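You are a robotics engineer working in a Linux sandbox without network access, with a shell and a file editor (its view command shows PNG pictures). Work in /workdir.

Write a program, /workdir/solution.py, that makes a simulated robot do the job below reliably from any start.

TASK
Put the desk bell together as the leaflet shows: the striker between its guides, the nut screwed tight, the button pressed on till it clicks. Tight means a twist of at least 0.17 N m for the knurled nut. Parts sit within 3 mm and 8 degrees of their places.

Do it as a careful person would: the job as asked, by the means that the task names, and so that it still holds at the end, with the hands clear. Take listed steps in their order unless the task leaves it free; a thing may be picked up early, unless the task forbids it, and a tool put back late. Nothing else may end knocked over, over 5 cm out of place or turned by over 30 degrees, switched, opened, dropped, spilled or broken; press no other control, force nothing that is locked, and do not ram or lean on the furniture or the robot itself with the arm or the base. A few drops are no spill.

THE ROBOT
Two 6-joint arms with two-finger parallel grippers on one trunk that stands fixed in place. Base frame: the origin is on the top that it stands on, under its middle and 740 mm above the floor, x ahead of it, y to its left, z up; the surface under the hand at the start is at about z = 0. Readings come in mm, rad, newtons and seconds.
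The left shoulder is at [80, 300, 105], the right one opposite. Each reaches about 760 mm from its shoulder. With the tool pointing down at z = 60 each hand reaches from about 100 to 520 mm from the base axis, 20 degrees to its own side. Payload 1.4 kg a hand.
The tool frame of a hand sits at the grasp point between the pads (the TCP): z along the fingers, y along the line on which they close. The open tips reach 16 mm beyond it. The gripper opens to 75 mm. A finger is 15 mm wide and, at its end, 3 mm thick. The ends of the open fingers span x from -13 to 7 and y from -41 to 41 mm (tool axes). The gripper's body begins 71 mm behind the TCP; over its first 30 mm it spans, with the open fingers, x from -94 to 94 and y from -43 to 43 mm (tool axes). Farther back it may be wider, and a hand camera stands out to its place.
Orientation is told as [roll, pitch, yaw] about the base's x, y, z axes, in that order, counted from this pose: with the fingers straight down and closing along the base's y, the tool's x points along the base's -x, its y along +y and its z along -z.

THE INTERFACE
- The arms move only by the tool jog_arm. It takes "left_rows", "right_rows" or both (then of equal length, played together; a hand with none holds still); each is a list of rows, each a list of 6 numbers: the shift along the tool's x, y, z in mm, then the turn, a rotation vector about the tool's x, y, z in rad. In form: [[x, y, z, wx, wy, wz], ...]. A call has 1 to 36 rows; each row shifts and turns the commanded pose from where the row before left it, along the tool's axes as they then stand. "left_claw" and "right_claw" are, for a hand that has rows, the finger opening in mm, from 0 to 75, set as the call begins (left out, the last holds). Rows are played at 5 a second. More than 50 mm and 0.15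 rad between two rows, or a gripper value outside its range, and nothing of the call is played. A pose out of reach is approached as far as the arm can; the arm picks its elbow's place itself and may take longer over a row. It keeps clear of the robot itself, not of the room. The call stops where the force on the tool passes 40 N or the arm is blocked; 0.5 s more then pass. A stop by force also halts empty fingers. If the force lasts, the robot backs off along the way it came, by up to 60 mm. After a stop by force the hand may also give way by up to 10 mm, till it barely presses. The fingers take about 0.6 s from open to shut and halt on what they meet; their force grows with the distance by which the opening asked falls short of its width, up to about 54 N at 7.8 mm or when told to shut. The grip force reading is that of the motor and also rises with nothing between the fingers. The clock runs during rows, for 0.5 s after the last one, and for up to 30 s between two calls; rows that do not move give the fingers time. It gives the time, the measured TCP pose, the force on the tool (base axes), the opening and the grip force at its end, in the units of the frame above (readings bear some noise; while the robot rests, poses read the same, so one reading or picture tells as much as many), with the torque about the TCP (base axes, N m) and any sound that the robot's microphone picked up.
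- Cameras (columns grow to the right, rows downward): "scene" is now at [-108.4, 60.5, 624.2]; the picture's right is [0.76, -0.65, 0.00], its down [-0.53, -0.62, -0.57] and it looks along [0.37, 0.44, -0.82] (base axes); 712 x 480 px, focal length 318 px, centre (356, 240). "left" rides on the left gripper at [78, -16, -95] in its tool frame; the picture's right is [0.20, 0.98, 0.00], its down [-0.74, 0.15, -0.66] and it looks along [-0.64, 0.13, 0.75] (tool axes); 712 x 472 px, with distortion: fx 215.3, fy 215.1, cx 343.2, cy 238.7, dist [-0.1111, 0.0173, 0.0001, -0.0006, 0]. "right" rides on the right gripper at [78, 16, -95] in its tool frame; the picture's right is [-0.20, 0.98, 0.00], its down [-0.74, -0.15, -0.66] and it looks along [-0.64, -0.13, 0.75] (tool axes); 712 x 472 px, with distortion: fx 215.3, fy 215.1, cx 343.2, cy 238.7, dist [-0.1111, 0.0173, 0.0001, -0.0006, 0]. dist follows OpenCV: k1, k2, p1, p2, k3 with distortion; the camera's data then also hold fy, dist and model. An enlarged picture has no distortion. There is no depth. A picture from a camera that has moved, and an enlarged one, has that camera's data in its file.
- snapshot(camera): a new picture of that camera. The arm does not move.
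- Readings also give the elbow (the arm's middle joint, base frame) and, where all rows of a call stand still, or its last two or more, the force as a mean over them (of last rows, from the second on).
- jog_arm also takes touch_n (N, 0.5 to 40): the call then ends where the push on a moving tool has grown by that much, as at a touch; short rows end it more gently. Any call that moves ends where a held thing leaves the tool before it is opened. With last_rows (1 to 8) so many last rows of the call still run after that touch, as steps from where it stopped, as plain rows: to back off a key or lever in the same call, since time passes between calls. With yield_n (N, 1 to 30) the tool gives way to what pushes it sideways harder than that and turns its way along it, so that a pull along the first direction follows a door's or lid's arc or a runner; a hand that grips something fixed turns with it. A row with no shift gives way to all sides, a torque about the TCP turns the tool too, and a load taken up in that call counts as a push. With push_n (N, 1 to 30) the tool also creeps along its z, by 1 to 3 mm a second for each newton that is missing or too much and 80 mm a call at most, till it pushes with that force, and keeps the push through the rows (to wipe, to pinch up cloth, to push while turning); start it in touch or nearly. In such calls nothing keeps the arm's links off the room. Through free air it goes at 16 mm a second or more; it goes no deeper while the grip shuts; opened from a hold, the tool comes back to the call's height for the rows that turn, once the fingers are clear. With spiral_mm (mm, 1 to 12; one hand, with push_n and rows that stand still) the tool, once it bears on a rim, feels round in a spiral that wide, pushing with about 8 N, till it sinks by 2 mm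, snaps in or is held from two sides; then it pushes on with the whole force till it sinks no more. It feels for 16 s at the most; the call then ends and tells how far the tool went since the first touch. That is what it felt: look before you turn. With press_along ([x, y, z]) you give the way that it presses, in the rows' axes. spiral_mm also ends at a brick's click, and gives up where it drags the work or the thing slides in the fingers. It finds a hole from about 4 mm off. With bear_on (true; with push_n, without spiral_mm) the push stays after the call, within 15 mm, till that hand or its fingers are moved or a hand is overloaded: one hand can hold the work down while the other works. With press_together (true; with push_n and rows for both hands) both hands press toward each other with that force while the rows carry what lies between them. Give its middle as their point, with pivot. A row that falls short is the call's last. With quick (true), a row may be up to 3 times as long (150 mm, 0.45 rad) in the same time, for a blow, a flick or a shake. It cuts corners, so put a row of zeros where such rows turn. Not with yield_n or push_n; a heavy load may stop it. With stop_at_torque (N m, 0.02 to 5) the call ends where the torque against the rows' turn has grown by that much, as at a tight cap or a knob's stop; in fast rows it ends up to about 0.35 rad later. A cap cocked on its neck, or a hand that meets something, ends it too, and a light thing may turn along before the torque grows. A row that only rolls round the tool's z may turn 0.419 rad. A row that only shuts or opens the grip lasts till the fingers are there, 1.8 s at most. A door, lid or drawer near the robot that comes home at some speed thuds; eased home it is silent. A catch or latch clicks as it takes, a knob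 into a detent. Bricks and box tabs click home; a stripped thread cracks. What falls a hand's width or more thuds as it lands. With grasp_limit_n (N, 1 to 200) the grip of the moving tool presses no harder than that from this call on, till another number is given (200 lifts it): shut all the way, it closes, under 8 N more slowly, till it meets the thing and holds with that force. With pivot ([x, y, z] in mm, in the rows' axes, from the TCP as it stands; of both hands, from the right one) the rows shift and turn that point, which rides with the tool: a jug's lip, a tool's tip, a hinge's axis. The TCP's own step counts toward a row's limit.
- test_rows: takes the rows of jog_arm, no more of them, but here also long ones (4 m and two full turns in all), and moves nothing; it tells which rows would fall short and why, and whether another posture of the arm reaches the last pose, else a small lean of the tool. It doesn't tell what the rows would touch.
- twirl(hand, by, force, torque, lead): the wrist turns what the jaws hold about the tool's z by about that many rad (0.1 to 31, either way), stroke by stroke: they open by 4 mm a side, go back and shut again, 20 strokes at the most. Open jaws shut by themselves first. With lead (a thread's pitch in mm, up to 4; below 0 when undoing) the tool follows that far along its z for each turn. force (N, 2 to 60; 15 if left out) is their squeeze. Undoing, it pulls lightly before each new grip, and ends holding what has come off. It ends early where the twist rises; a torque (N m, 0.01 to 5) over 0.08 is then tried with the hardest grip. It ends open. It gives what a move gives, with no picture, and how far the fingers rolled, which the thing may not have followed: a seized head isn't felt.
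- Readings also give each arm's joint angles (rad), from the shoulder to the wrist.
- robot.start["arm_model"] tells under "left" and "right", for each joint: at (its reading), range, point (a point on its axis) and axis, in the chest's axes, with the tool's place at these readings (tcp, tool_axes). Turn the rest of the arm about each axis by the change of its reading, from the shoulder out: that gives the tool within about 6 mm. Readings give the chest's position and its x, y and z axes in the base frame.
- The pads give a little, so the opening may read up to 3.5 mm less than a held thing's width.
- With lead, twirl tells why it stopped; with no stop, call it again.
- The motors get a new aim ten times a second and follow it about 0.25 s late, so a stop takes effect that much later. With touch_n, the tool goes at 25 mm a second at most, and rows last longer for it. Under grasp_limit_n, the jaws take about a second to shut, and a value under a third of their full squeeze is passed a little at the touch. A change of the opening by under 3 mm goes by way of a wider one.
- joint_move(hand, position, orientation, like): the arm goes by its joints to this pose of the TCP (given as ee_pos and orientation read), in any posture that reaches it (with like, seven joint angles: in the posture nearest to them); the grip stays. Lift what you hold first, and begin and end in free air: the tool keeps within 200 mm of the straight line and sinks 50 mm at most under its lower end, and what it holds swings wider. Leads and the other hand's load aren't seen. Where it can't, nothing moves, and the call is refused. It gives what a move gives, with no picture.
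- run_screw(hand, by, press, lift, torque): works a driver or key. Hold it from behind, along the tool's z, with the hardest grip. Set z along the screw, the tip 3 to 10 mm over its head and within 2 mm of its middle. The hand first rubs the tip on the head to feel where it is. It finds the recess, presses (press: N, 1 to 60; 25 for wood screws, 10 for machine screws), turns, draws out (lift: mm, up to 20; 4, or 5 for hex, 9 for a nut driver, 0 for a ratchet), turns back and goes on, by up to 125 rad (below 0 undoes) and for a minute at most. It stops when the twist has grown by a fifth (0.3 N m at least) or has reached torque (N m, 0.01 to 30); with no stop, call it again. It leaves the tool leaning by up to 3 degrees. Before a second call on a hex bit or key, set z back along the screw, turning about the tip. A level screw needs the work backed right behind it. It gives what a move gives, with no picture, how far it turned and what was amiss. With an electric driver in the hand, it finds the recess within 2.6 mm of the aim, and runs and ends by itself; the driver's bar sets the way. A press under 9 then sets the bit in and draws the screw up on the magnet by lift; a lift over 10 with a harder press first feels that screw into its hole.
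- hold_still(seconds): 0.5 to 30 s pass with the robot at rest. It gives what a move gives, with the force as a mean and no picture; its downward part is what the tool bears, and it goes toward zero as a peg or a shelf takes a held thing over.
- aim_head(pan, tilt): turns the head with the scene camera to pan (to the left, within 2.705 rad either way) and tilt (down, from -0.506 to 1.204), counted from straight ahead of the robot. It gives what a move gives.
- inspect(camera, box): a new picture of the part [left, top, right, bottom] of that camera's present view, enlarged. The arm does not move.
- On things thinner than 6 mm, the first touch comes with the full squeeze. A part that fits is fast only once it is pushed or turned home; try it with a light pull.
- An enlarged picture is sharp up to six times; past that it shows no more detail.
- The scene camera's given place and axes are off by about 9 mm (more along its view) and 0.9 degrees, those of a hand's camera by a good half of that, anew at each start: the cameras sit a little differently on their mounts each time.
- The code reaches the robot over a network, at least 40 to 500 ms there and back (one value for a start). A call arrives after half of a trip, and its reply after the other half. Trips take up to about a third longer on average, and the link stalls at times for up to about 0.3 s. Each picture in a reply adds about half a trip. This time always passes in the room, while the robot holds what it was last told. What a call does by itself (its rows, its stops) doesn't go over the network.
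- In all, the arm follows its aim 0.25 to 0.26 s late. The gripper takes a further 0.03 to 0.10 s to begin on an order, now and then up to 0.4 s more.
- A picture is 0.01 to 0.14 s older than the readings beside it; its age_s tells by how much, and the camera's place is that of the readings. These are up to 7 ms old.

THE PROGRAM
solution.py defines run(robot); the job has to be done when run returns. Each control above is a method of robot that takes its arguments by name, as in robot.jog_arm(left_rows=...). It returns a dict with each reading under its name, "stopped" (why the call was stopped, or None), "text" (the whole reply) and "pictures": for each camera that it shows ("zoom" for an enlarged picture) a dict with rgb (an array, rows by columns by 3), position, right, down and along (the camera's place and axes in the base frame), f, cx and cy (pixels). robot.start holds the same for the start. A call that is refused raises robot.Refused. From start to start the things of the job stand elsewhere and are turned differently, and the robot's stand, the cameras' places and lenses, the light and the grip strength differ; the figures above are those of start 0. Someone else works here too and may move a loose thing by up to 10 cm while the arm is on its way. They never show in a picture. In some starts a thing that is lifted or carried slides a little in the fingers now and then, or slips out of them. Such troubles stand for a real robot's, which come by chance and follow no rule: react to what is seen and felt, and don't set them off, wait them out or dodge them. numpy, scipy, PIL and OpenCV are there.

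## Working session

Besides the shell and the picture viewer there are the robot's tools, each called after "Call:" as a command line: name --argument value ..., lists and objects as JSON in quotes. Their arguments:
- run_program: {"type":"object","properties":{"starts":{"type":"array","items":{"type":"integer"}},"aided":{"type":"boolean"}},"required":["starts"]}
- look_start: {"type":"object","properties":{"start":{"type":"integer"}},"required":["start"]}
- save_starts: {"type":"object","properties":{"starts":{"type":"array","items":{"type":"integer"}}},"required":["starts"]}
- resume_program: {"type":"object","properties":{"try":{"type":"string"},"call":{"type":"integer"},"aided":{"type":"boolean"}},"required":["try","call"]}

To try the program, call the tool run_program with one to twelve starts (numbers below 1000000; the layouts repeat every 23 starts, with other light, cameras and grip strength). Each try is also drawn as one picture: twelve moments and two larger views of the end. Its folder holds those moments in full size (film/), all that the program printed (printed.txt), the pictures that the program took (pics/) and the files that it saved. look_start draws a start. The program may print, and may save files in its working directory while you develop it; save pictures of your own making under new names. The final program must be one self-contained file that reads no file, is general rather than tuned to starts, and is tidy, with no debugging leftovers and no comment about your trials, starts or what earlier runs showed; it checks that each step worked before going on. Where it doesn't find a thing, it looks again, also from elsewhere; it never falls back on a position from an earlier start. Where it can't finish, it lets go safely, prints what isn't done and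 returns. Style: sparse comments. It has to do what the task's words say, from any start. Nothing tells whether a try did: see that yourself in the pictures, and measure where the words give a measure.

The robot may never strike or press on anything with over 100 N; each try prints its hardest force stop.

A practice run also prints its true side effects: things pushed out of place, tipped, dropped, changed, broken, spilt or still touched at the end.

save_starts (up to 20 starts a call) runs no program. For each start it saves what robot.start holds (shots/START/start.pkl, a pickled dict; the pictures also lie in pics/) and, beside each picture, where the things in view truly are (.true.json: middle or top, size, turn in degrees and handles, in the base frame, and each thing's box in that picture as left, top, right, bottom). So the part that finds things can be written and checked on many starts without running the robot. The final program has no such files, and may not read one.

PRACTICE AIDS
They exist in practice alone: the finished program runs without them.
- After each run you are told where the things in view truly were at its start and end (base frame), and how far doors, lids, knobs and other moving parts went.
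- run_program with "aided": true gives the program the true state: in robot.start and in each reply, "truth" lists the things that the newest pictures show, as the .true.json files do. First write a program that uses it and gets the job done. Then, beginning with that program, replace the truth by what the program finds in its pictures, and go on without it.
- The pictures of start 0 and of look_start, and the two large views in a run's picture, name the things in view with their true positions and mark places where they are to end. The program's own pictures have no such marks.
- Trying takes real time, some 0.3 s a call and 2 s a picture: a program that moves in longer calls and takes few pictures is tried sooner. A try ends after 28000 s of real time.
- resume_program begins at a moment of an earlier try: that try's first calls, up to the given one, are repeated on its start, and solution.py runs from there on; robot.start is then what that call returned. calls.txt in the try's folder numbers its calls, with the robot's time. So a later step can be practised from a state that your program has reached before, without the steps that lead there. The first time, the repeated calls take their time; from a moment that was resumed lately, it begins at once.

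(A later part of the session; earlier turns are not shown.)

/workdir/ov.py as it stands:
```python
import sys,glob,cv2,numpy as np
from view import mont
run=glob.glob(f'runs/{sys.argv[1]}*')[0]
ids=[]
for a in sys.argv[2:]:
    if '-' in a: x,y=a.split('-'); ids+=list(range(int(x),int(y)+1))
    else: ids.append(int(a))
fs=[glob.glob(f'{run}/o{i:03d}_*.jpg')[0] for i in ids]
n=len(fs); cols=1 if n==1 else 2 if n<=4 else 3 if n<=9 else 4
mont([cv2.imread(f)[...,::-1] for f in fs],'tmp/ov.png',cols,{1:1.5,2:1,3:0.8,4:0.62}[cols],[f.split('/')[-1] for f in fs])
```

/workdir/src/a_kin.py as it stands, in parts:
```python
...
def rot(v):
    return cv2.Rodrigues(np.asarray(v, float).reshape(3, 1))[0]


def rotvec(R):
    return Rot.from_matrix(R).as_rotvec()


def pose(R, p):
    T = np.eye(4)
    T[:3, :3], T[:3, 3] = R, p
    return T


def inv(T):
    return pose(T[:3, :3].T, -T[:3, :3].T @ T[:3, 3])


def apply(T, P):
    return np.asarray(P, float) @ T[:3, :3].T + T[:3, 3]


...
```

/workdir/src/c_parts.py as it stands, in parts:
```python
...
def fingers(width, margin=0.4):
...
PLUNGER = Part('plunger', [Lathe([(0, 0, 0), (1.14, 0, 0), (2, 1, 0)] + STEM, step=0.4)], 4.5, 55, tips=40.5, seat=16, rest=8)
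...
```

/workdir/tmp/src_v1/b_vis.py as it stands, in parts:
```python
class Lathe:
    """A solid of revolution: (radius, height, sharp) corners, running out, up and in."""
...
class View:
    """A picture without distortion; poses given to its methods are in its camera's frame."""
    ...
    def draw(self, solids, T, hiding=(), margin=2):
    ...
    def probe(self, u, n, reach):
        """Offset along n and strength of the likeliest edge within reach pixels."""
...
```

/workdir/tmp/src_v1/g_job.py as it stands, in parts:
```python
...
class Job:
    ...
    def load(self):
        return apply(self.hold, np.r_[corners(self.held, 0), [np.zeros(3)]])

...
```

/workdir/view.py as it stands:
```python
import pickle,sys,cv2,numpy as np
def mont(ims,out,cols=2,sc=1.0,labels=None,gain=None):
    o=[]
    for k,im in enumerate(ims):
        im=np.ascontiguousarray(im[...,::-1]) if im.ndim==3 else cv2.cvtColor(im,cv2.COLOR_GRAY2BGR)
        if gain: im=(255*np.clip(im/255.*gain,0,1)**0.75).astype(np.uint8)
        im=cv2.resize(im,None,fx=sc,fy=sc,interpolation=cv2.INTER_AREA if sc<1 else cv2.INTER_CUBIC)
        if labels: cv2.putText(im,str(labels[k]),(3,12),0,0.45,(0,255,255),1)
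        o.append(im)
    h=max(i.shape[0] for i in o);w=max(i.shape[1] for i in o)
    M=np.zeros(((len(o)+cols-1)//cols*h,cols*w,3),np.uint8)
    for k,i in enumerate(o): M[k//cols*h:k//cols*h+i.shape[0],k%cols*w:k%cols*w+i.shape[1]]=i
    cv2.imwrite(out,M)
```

```bash
cd /workdir && cut -c1-210 runs/025*/printed.txt | sed -n 14,125p; python ov.py 025 44 47 50 52 54 56 57 58 60
```

```text
 251.3 [7] held nut 0.810 d [-0.09 -0.1  -0.06] [ 0.08 -0.39 -0.  ] y -0.030 scale 0.999
 251.3 [8] foot 0.756 True [376.8  318.29  -0.05] -31.664 moved [1.06 0.57 0.08] sur 1.419 scale 0.999
 253.4 [9] held nut 0.834 d [-0.06 -0.05 -0.12] [ 0.01  0.09 -0.  ] y -0.025 scale 0.999
 253.4 [10] foot 0.748 True [376.9  318.13  -0.05] -31.664 moved [ 0.1  -0.16 -0.01] sur 4.548 scale 0.999
 253.4 aside [-0.82 -0.6 ] gap 6.640 lean [-0.62 -0.1 ]
 256.9 centred [ 0.21 -0.27]
 256.9 [11] held nut 0.836 d [-0.03 -0.03 -0.06] [-0.07 -0.09  0.  ] y -0.023 scale 0.999
 256.9 [12] foot 0.755 True [376.91 318.07  -0.03] -31.664 moved [ 0.01 -0.06  0.02] sur 4.110 scale 1.000
 256.9 aside [ 0.01 -0.18] gap 6.691 lean [-0.43  0.11]
 258.9 [13] held nut 0.789 d [0.08 0.06 0.06] [ 1.18 -0.53 -0.  ] y -0.045 scale 1.001
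 258.9 [14] foot 0.676 True [376.87 317.98   0.04] -31.664 moved [-0.04 -0.09  0.07] sur 10.553 scale 1.004
 258.9 entered [ 0.05 -0.16 -4.8 ] [-0.3, 0.7, 0.2]
 258.9 [15] held nut 0.762 d [0.1  0.05 0.14] [ 0.54 -0.02  0.  ] y -0.039 scale 1.001
 258.9 [16] foot 0.673 True [376.94 318.22   0.07] -31.664 moved [0.07 0.24 0.03] sur 3.214 scale 1.003
 258.9 seated [ 0.26 -0.23 50.11] 45 [-0.3, 0.7, 0.2]
 262.9 [17] foot 0.667 True [376.74 318.11   0.05] -31.664 moved [-0.2  -0.11 -0.02] sur 1.621 scale 0.999
 262.9 [18] on bell nut 0.784 [-0.01 -0.04 50.06] [ 0.01 -0.03 49.9 ] [-0.15 -1.02  0.  ]
checkpoint nut after call 201
 262.9 sweep 0 4.100
 266.4 [19] foot 0.670 True [376.54 317.99   0.02] -31.664 moved [-0.2  -0.11 -0.03] sur 6.681 scale 0.997
 268.6 [20] foot 0.676 True [376.53 317.93  -0.01] -31.664 moved [-0.02 -0.07 -0.03] sur 1.596 scale 0.998
 268.6 [21] on bell nut 0.820 [-0.   -0.01 50.01] [ 0.04 -0.02 49.88] [-0.33 -1.09 -0.  ]
 268.6 regrip [ 0.19  0.44 -1.35] [ 0.19  0.44 -1.35]
 288.1 twists [0.03, 0.07, 0.07, 0.09, 0.08, 0.01, 0.08, 0.08, 0.03, 0.02, 0.07] [2.0, 0.8, 18.7] 23.100
 290.6 [22] foot 0.654 True [377.14 320.29  -0.1 ] -31.664 moved [ 0.62  2.36 -0.09] sur 15.961 scale 0.999
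 302.2 [23] foot 0.677 True [378.69 319.56  -0.16] -31.664 moved [ 1.55 -0.73 -0.06] sur 16.432 scale 1.001
 302.2 [24] on bell nut 0.823 [-0.01 -0.04 49.08] [ 0.2  -0.07 49.23] [ 0.04 -0.92 -0.  ]
 304.1 regrip [-1.16 -1.84  0.18] [0.38 0.09 0.29]
 322.6 twists [0.08, 0.07, 0.08, 0.07, 0.03, 0.06, 0.09, 0.05, 0.06, 0.09, 0.07] [1.4, -0.2, 18.7] 23.500
 325.2 [25] foot 0.638 True [378.35 320.32  -0.21] -31.664 moved [-0.34  0.76 -0.05] sur 5.970 scale 0.999
 336.9 [26] foot 0.667 True [379.46 319.66  -0.24] -31.664 moved [ 1.11 -0.66 -0.03] sur 10.224 scale 1.001
 336.9 [27] on bell nut 0.822 [-0.01 -0.02 48.2 ] [ 0.18 -0.06 48.32] [-0.12 -0.83  0.  ]
 340.9 regrip [-0.72 -1.5   0.44] [-0.02 -0.32  0.49]
 359.3 twists [0.03, 0.09, 0.04, 0.09, 0.09, 0.06, 0.07, 0.07, 0.07, 0.06, 0.06] [1.6, 0.5, 17.9] 22.800
 361.8 [28] foot 0.623 True [379.21 319.61  -0.28] -31.664 moved [-0.26 -0.05 -0.03] sur 3.310 scale 0.998
 373.5 [29] foot 0.666 True [379.69 319.33  -0.28] -31.664 moved [ 0.48 -0.28 -0.01] sur 2.171 scale 1.001
 373.5 [30] on bell nut 0.826 [ 0.    0.01 47.36] [ 0.03  0.   47.28] [-0.22 -0.75  0.  ]
 376.4 regrip [ 0.92 -0.62  1.07] [ 0.59 -0.23  0.96]
 394.7 twists [0.07, 0.06, 0.08, 0.09, 0.07, 0.05, 0.07, 0.07, 0.03, 0.07, 0.04] [2.3, 0.4, 19.0] 23.800
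 397.2 [31] foot 0.635 True [379.31 318.97  -0.3 ] -31.664 moved [-0.37 -0.36 -0.02] sur 2.696 scale 0.999
 409.0 [32] foot 0.667 True [379.63 318.77  -0.31] -31.664 moved [ 0.32 -0.2  -0.  ] sur 0.919 scale 1.000
 409.0 [33] on bell nut 0.835 [ 0.    0.   46.51] [ 0.11 -0.03 46.53] [-0.22 -0.83  0.  ]
 413.1 regrip [-0.58  1.01  1.3 ] [0.39 1.4  1.3 ]
 431.5 twists [0.09, 0.05, 0.1, 0.1, 0.09, 0.1, 0.07, 0.07, 0.12, 0.13, 0.08] [0.2, 0.2, 19.6] 22.800
 434.1 [34] foot 0.594 True [379.26 318.81  -0.33] -31.664 moved [-0.37  0.04 -0.02] sur 2.059 scale 0.999
 445.9 [35] foot 0.622 True [379.58 318.6   -0.35] -31.664 moved [ 0.32 -0.21 -0.02] sur 2.549 scale 0.999
 445.9 [36] on bell nut 0.808 [ 0.01  0.02 45.61] [ 0.25 -0.04 45.81] [-0.12 -0.81 -0.  ]
 449.9 regrip [-0.26  0.89  0.52] [0.37 0.83 0.66]
 468.1 twists [0.06, 0.06, 0.07, 0.06, 0.08, 0.08, 0.08, 0.06, 0.06, 0.07, 0.09] [3.2, 0.5, 18.5] 23.800
 470.6 [37] foot 0.614 True [379.42 318.57  -0.35] -31.664 moved [-0.16 -0.03 -0.01] sur 0.872 scale 1.000
 482.3 [38] foot 0.645 True [379.42 318.62  -0.36] -31.664 moved [-0.    0.05 -0.  ] sur 0.678 scale 1.000
 482.3 [39] on bell nut 0.821 [ 0.    0.01 44.73] [ 0.13 -0.02 44.79] [-0.11 -0.68 -0.  ]
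 484.2 regrip [-0.95 -0.47  1.12] [ 0.48 -0.55  1.12]
 491.5 twists [0.16, 0.4, 0.59] [-2.6, 1.3, 19.1] 23.100
 495.4 [40] foot 0.610 True [379.83 319.06  -0.33] -31.664 moved [0.41 0.43 0.03] sur 1.658 scale 1.001
 495.4 [41] on bell nut 0.857 [ 0.01  0.   44.48] [ 0.03 -0.2  44.73] [-0.44 -0.13 -0.  ]
checkpoint tight after call 341
 495.4 grip plunger 0.620 9.000 [-0.43  0.82  0.99  0.71  1.59  0.03]
 500.2 [42] plunger 0.701 True [586.37 547.74   7.96] -131.000 moved [ 5.37  8.74 -0.04] sur 2.366 scale 0.993
 501.9 [43] plunger 0.639 True [584.26 546.42   8.  ] -131.000 moved [-2.11 -1.33  0.04] sur 8.110 scale 1.016
 503.4 [44] plunger 0.617 True [584.45 545.95   8.01] -131.000 moved [ 0.19 -0.47  0.01] sur 6.138 scale 1.001
 503.4 miss [ 1.61 -0.02  2.8 ]
 506.8 [45] plunger 0.606 True [585.33 545.24   8.01] -131.000 moved [ 0.88 -0.71 -0.  ] sur 14.260 scale 0.988
 506.8 before [-2.6  -0.    4.73]
 510.1 shut 7.500 34.200
 510.1 [46] held plunger 0.549 d [-3.83  0.28 -0.91] [ 0.45 -0.    0.  ] y 0.860 scale 0.971
 511.8 [47] held plunger 0.681 d [-2.22  0.65 -0.82] [-0.05  0.23  0.  ] y 0.774 scale 0.981
checkpoint pickedplunger after call 355
 519.5 [48] held plunger 0.703 d [-6.23  1.46 -2.38] [ 0.35 -0.01 -0.  ] y 1.563 scale 0.950
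 519.5 [49] foot 0.630 True [380.76 319.42  -0.14] -31.664 moved [0.93 0.36 0.19] sur 8.161 scale 0.997
 521.8 [50] held plunger 0.672 d [-3.48  0.95 -1.39] [ 0.1  -0.12 -0.  ] y 1.417 scale 0.972
 521.8 [51] foot 0.607 True [381.23 318.94  -0.23] -31.664 moved [ 0.47 -0.47 -0.09] sur 20.428 scale 0.996
 521.8 aside [1.23 0.64] gap 5.224 lean [-0.15 -0.09]
 525.9 centred [-0.11  0.38]
 525.9 [52] held plunger 0.708 d [-4.9   1.25 -1.63] [0.03 0.33 0.  ] y 1.765 scale 0.962
 525.9 [53] foot 0.611 True [380.99 318.55  -0.22] -31.664 moved [-0.24 -0.39  0.01] sur 7.430 scale 0.999
 525.9 aside [-1.15  1.73] gap 5.150 lean [-1.38  0.26]
 529.0 centred [-0.38 -0.07]
 529.0 [54] held plunger 0.708 d [ 0.18  0.   -0.15] [ 0.14 -0.11  0.  ] y 1.251 scale 1.001
 529.0 [55] foot 0.625 True [381.01 318.35  -0.21] -31.664 moved [ 0.02 -0.2   0.01] sur 2.347 scale 1.000
 529.0 aside [-0.21 -0.36] gap 4.456 lean [-0.95 -0.12]
 531.2 [56] held plunger 0.771 d [-0.66  0.19 -0.25] [-0.3   0.14  0.  ] y 1.336 scale 0.995
 531.2 [57] foot 0.622 True [380.82 318.37  -0.24] -31.664 moved [-0.19  0.02 -0.03] sur 4.679 scale 0.998
 531.2 entered [ 0.09 -0.21 -3.33] [-2.6, -1.0, 2.8]
 534.1 [58] held plunger 0.546 d [-1.46 -1.16  2.48] [-0.63  0.1  -0.  ] y 2.896 scale 0.998
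 534.1 [59] foot 0.592 True [381.64 319.49  -0.34] -31.664 moved [ 0.82  1.12 -0.1 ] sur 22.033 scale 0.998
 534.1 seated [ 13.57 -13.89  50.58] 16 [-0.5, -0.9, 14.6]
 537.5 [60] foot 0.502 True [381.37 319.11  -0.31] -31.664 moved [-0.27 -0.38  0.03] sur 4.885 scale 0.999
 537.5 [61] on bell plunger 0.171 [ 0.74  0.71 13.33] [ 5.15 -3.86  9.89] [0.03 0.03 0.  ]
checkpoint plunger after call 374
 537.5 grip button -0.300 16 [-0.42 -0.18  2.53  1.06  1.44  0.44]
 552.1 [62] button 0.825 True [158.51 300.2   -0.  ] 129.000 moved [ 3.51  3.2  -0.  ] sur 0.032 scale 0.999
 553.8 [63] button 0.798 True [158.19 300.22  -0.01] 129.000 moved [-0.32  0.02 -0.  ] sur 0.790 scale 0.999
 555.3 [64] button 0.835 True [158.4  300.47  -0.02] 129.000 moved [ 0.21  0.26 -0.01] sur 2.761 scale 0.997
 555.3 miss [ 1.08 -0.91 -3.32]
 558.0 miss [ 0.66 -1.24 -0.04]
 561.2 [65] button 0.789 True [158.55 300.47  -0.04] 129.000 moved [ 0.16 -0.01 -0.02] sur 1.141 scale 0.996
 561.2 before [ 1.05  1.93 -0.08]
 563.9 shut 14.600 32.400
 563.9 [66] held button 0.844 d [ 0.   -0.16 -0.22] [ 0.35 -0.33 -0.  ] y 0.112 scale 0.998
 565.5 [67] held button 0.879 d [ 0.01 -0.1  -0.2 ] [-0.17 -0.05  0.  ] y 0.076 scale 0.998
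checkpoint pickedbutton after call 434
Traceback (most recent call last):
  File "solution.py", line 1246, in run
    job.put_on(part)
    ~~~~~~~~~~^^^^^^
  File "solution.py", line 1064, in put_on
    self.room.travel(self.over(max(self.meeting(part) - part.entry, POST_TOP) + 11, turn), load=self.load())
```

View /workdir/tmp/ov.png

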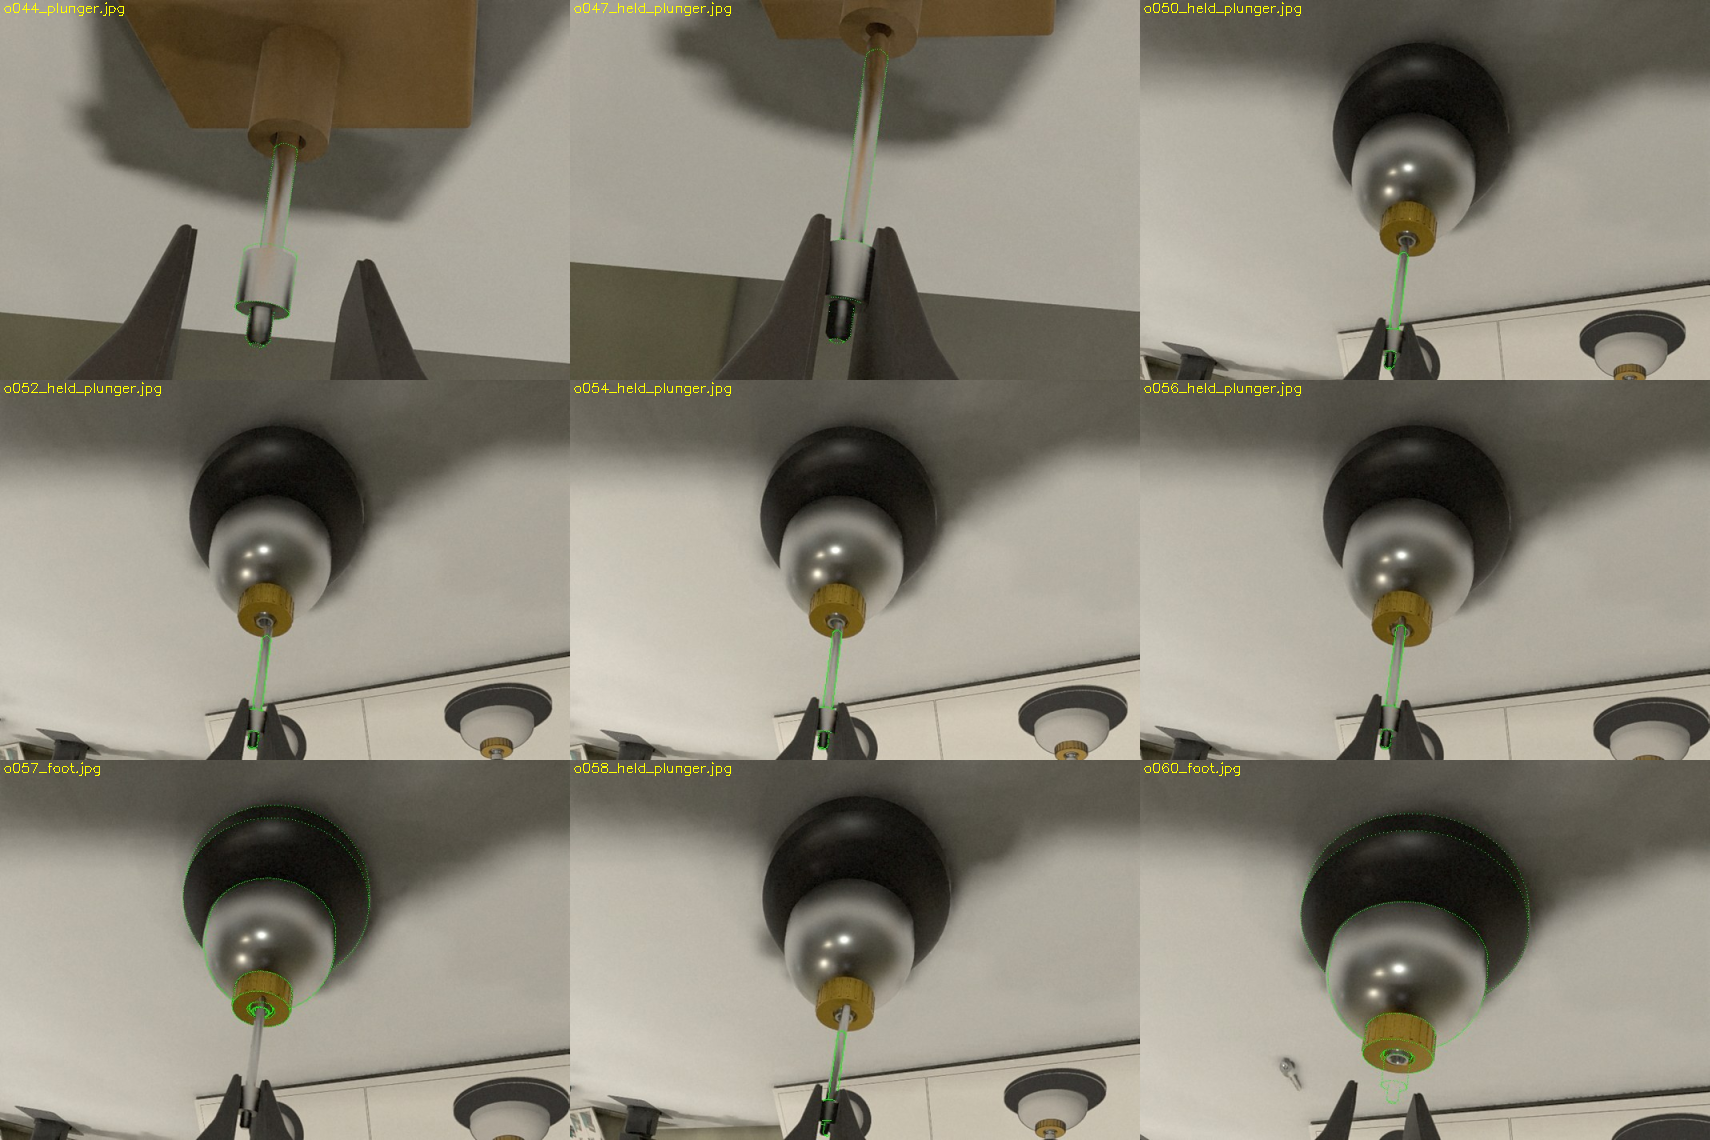

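```bash
cd /workdir && cat > lib.py <<'EOF'
import pickle,json,time,glob,sys,os
exec(''.join(open(f).read() for f in sorted(glob.glob('/workdir/src/[a-h]_*.py'))))
from view import mont
np.set_printoptions(precision=2,suppress=True,linewidth=200)
def rundir(run): return glob.glob(f'/workdir/runs/{run}*')[0]
def load_pic(f):
    d=json.load(open(f[:-4]+'.json')); d['rgb']=cv2.imread(f)[...,::-1].copy(); return d
def zooms(run): return sorted(glob.glob(rundir(run)+'/pics/*_zoom.png'),key=lambda f:int(os.path.basename(f).split('_')[0]))
def fit_entry(run,i):
    e=[e for e in pickle.load(open(rundir(run)+'/fits.pkl','rb')) if e['id']==i][0]
    return e,load_pic(zooms(run)[e['n']])
def over(view,items,sc=1):
    im=(255*np.clip(view.rgb/255.*1.3,0,1)**0.7).astype(np.uint8)
    im=cv2.resize(im,None,fx=sc,fy=sc,interpolation=cv2.INTER_CUBIC)
    for it in items:
        P,u,n=view.draw(it[0],it[1],it[2] if len(it)>2 else ())
        for x in (u+0.5)*sc-0.5: im[int(round(x[1])),int(round(x[0]))]=(0,255,0)
    return im
EOF
cat > tmp/p.py <<'EOF'
import sys; sys.path.insert(0,'/workdir')
from lib import *
ims=[]
for i in (45,47):
    e,p=fit_entry('025',i); v=View(p)
    print(p['f'],e['T'][:3,3],e['width'])
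    ims.append(over(v,[],2)[:, 400:1100])
mont(ims,'/workdir/tmp/a.png',2,1.0)
EOF
python tmp/p.py
```

```text
945.1 [  5.95 -52.78 140.52] 27.2
967.1 [  5.84 -52.67 142.54] 7.5
```

View /workdir/tmp/a.png

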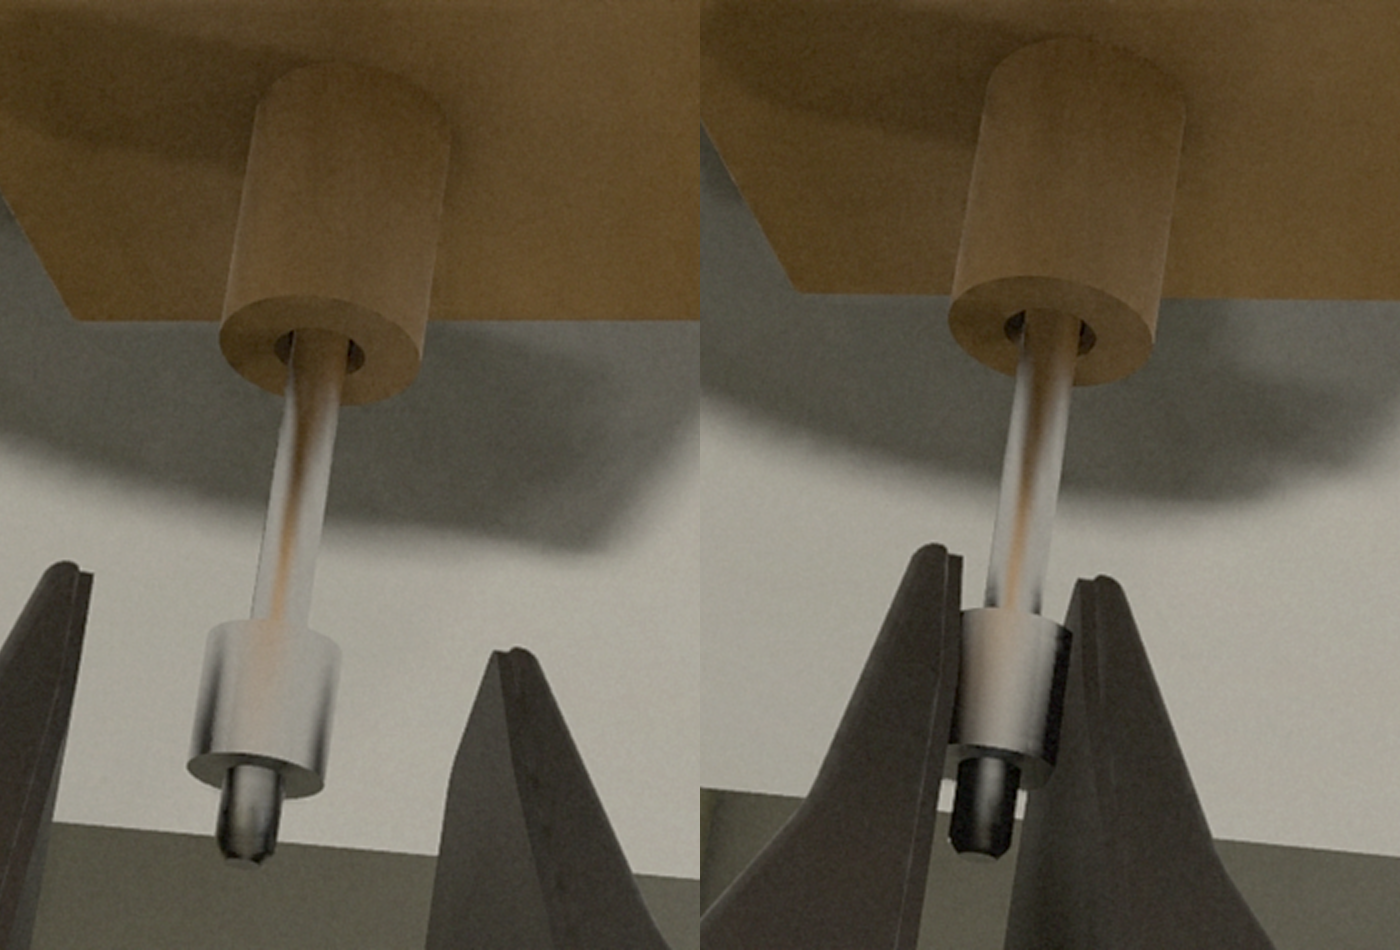

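```bash
cd /workdir && ls runs/025*/pics | head -8; ls runs/025*/pics | grep -c zoom.png; cat > tmp/p.py <<'EOF'
import sys; sys.path.insert(0,'/workdir')
from lib import *
L=pickle.load(open(rundir('025')+'/fits.pkl','rb'))
print([(e['id'],e['n']) for e in L][-24:])
Z=zooms('025'); print([os.path.basename(z) for z in Z][-20:])
EOF
python tmp/p.py
```

```text
195_zoom.json
195_zoom.png
200_zoom.json
200_zoom.png
202_zoom.json
202_zoom.png
204_zoom.json
204_zoom.png
47
[(44, 29), (45, 30), (46, 31), (47, 32), (48, 33), (49, 33), (50, 34), (51, 34), (52, 35), (53, 35), (54, 36), (55, 36), (56, 37), (57, 37), (58, 38), (59, 38), (60, 39), (61, 39), (62, 40), (63, 41), (64, 42), (65, 43), (66, 44), (67, 45)]
['386_zoom.png', '388_zoom.png', '390_zoom.png', '392_zoom.png', '396_zoom.png', '398_zoom.png', '400_zoom.png', '404_zoom.png', '406_zoom.png', '410_zoom.png', '413_zoom.png', '415_zoom.png', '417_zoom.png', '420_zoom.png', '467_zoom.png', '469_zoom.png', '471_zoom.png', '477_zoom.png', '479_zoom.png', '481_zoom.png']
```

```bash
cd /workdir && python - <<'EOF'
s=open('lib.py').read()
s=s.replace("""    e=[e for e in pickle.load(open(rundir(run)+'/fits.pkl','rb')) if e['id']==i][0]
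    return e,load_pic(zooms(run)[e['n']])""","""    L=pickle.load(open(rundir(run)+'/fits.pkl','rb')); e=[e for e in L if e['id']==i][0]; Z=zooms(run)
    return e,load_pic(Z[e['n']+len(Z)-1-max(x['n'] for x in L if x['n'] is not None)])""")
open('lib.py','w').write(s)
EOF
cat > tmp/p.py <<'EOF'
import sys; sys.path.insert(0,'/workdir')
from lib import *
ims=[]
e,p=fit_entry('025',47); v=View(p); ims.append(over(v,[(PLUNGER.solids,e['T'])],2)[:, 500:1000])
for i in (48,54,56):
    e,p=fit_entry('025',i); v=View(p)
    print(p['f'],e['T'][:3,3],e['width'])
    ims.append(over(v,[],4)[960:1888, 1100:1550])
mont(ims,'/workdir/tmp/a.png',4,1.0)
EOF
python tmp/p.py
```

```text
361.0 [  5.78 -53.15 147.68] 7.5
403.9 [  5.56 -53.04 145.64] 7.5
422.7 [  5.8  -53.06 146.49] 7.5
```

View /workdir/tmp/a.png

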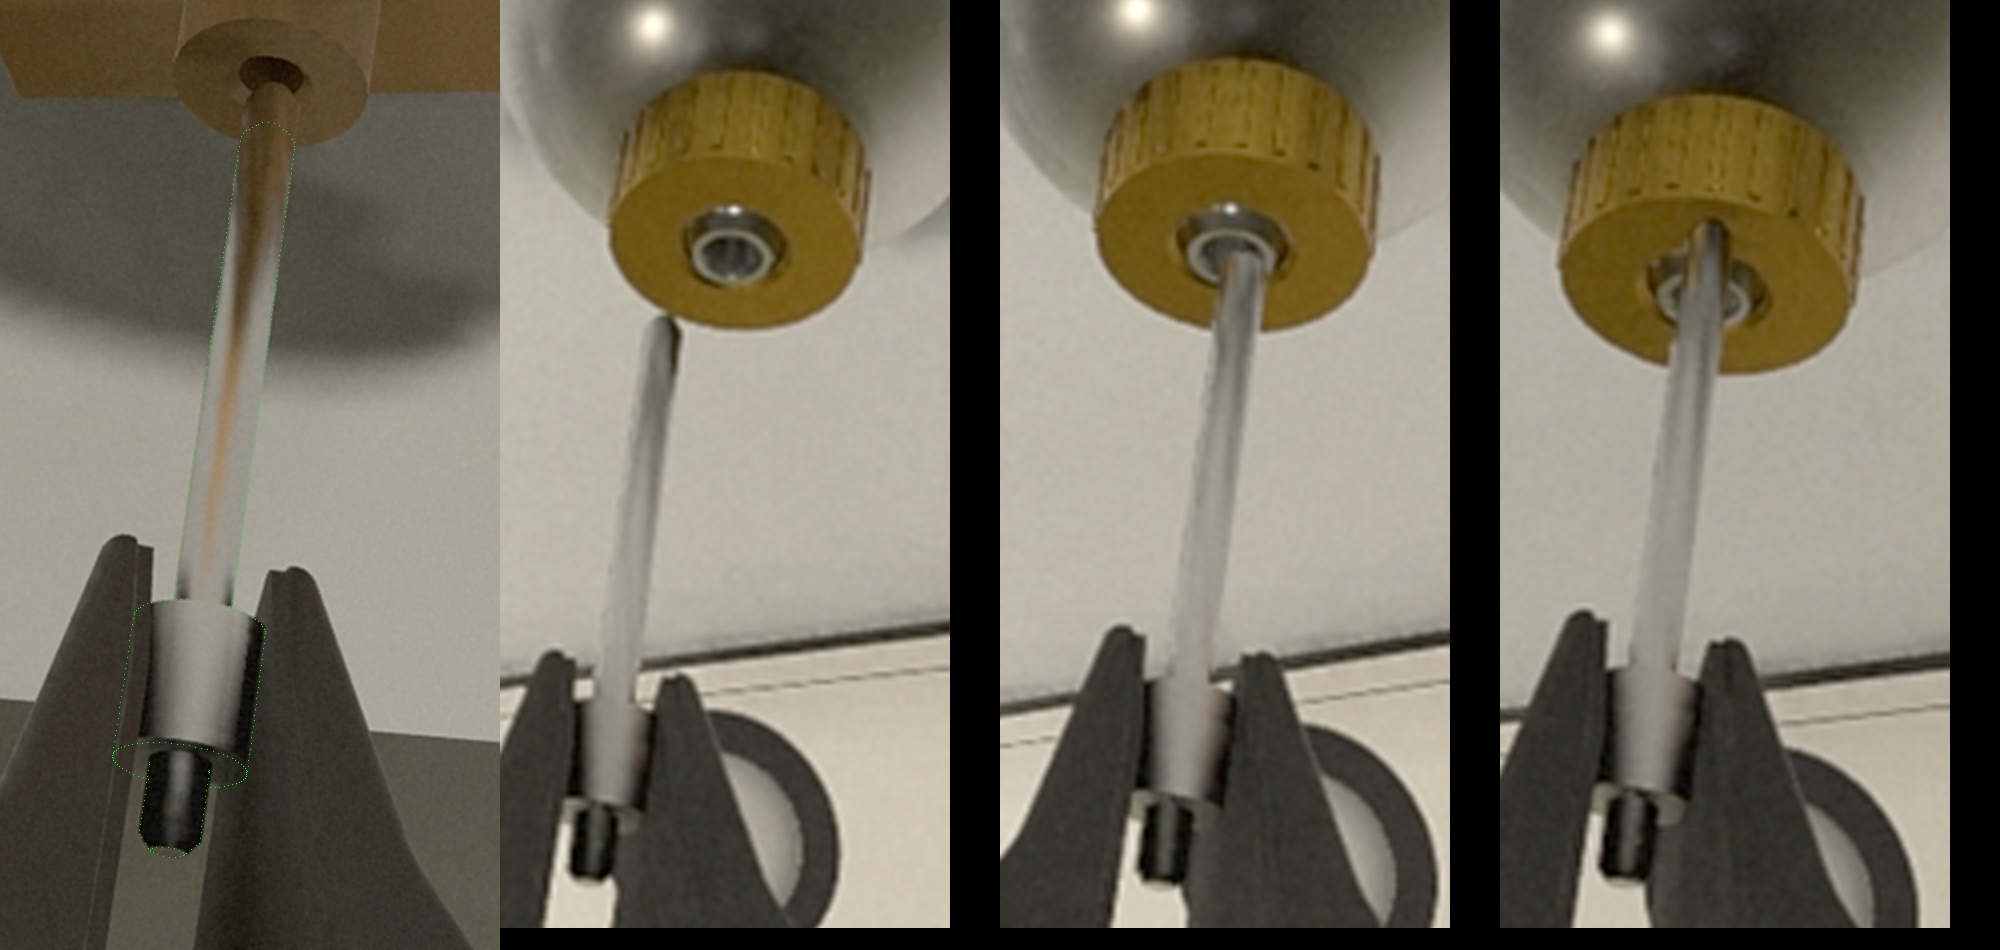

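```bash
cd /workdir && cat >> lib.py <<'EOF'
from scipy.optimize import least_squares
def fit_shape(make, p0, sig, views, lean=0.03, rounds=(8,6,4,3,2,2), prior=None):
    """views: [(View, T, hiding)]"""
    p=np.array(p0,float); Ts=[T for _,T,_ in views]; T0=list(Ts)
    for reach in rounds:
        data=[]
        for (v,_,hid),T in zip(views,Ts):
            S=make(p); P,u,n=v.draw(S,T,hid); off,g=v.probe(u,n,reach)
            # derivative of the outline wrt params through nearest neighbours on the normal
            from scipy.spatial import cKDTree
            Jp=[]
            for k in range(len(p)):
                d=p.copy(); d[k]+=0.05; P2,u2,n2=v.draw(make(d),T,hid)
                dist,i=cKDTree(np.c_[u2,8*abs(n2)]).query(np.c_[u,8*abs(n)])
                Jp.append(np.where(dist<3,((u2[i]-u)*n).sum(1)/0.05,0))
            X=apply(T,P); a=np.c_[n,-(n*X[:,:2]).sum(1)/X[:,2]]*(v.f/X[:,2:])@T[:3,:3]
            data.append((off,g**2/(g**2+0.07**2),np.array(Jp).T,np.c_[a,np.cross(P,a)]))
        def res(x):
            r=[(p+x[:len(p)]-p0)/sig]
            for j,(off,w,Jp,Jt) in enumerate(data):
                d=x[len(p)+6*j:len(p)+6*j+6]
                D=inv(T0[j])@Ts[j]
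                r+= [np.sqrt(w)*(Jp@x[:len(p)]+Jt@d-off)/(0.3*reach),(rotvec(D[:3,:3])+d[3:])/np.array([lean,lean,1e-3])]
                if prior: r.append(prior(j,Ts[j]@pose(rot(d[3:]),d[:3])))
            return np.concatenate(r)
        x=least_squares(res,np.zeros(len(p)+6*len(Ts)),loss='cauchy').x
        Ts=[T@pose(rot(x[len(p)+6*j+3:len(p)+6*j+6]),x[len(p)+6*j:len(p)+6*j+3]) for j,T in enumerate(Ts)]; p=p+x[:len(p)]
        print(reach,p)
    return p,Ts
EOF
cat > tmp/p.py <<'EOF'
import sys; sys.path.insert(0,'/workdir')
from lib import *
def make(p):
    rs,z1,rc,z2,rp,ch,rt,ct,r0=p
    return [Lathe([(0,0,0),(r0,0,0),(rs,ct,0),(rs,z1,0),(rc,z1,0),(rc,z2,1),(rp,z2,0),(rp,55-ch,0),(rt,55,1),(0,55,0)],step=0.3)]
V=[];E=[]
for i in (47,48):
    e,p=fit_entry('025',i); v=View(p); T=e['T']
    top=apply(T,[0,0,55])*(0.94 if i==47 else 0.92); T=pose(T[:3,:3],top-T[:3,2]*55)
    V.append((v,T,[(fingers(e['width']),inv(e['mount']))])); E.append(e)
p,Ts=fit_shape(make,[1.88,40,4.23,49.4,1.88,0.9,1.1,0.9,1.1],0.5,V)
for e,T in zip(E,Ts): print(apply(e['mount']@T,[0,0,44]), np.degrees((e['camera']@T)[:2,2]), apply(e['mount']@e['T'],[0,0,44]))
mont([over(V[0][0],[(make(p),Ts[0],V[0][2])],2)[:,500:1000],over(V[1][0],[(make(p),Ts[1],V[1][2])],4)[960:1888,1100:1550]],'/workdir/tmp/a.png',2,1.0)
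EOF
python tmp/p.py
```

```text
8 [ 1.84 40.11  4.25 49.29  1.98  0.71  0.81  1.01  1.14]
6 [ 1.85 40.13  4.26 49.28  1.98  0.65  0.69  1.11  1.09]
4 [ 1.85 40.14  4.28 49.27  1.99  0.64  0.67  1.14  1.07]
3 [ 1.86 40.13  4.31 49.25  2.    0.66  0.67  1.16  1.05]
2 [ 1.86 40.1   4.36 49.22  2.01  0.69  0.69  1.19  1.03]
2 [ 1.86 40.1   4.35 49.22  2.    0.68  0.72  1.18  1.01]
[ 1.42 -0.1   8.31] [-0.03  0.19] [-3.29  0.77 13.69]
[-0.17  0.37 10.5 ] [ 0.79 -0.87] [-6.15  1.56 17.85]
```

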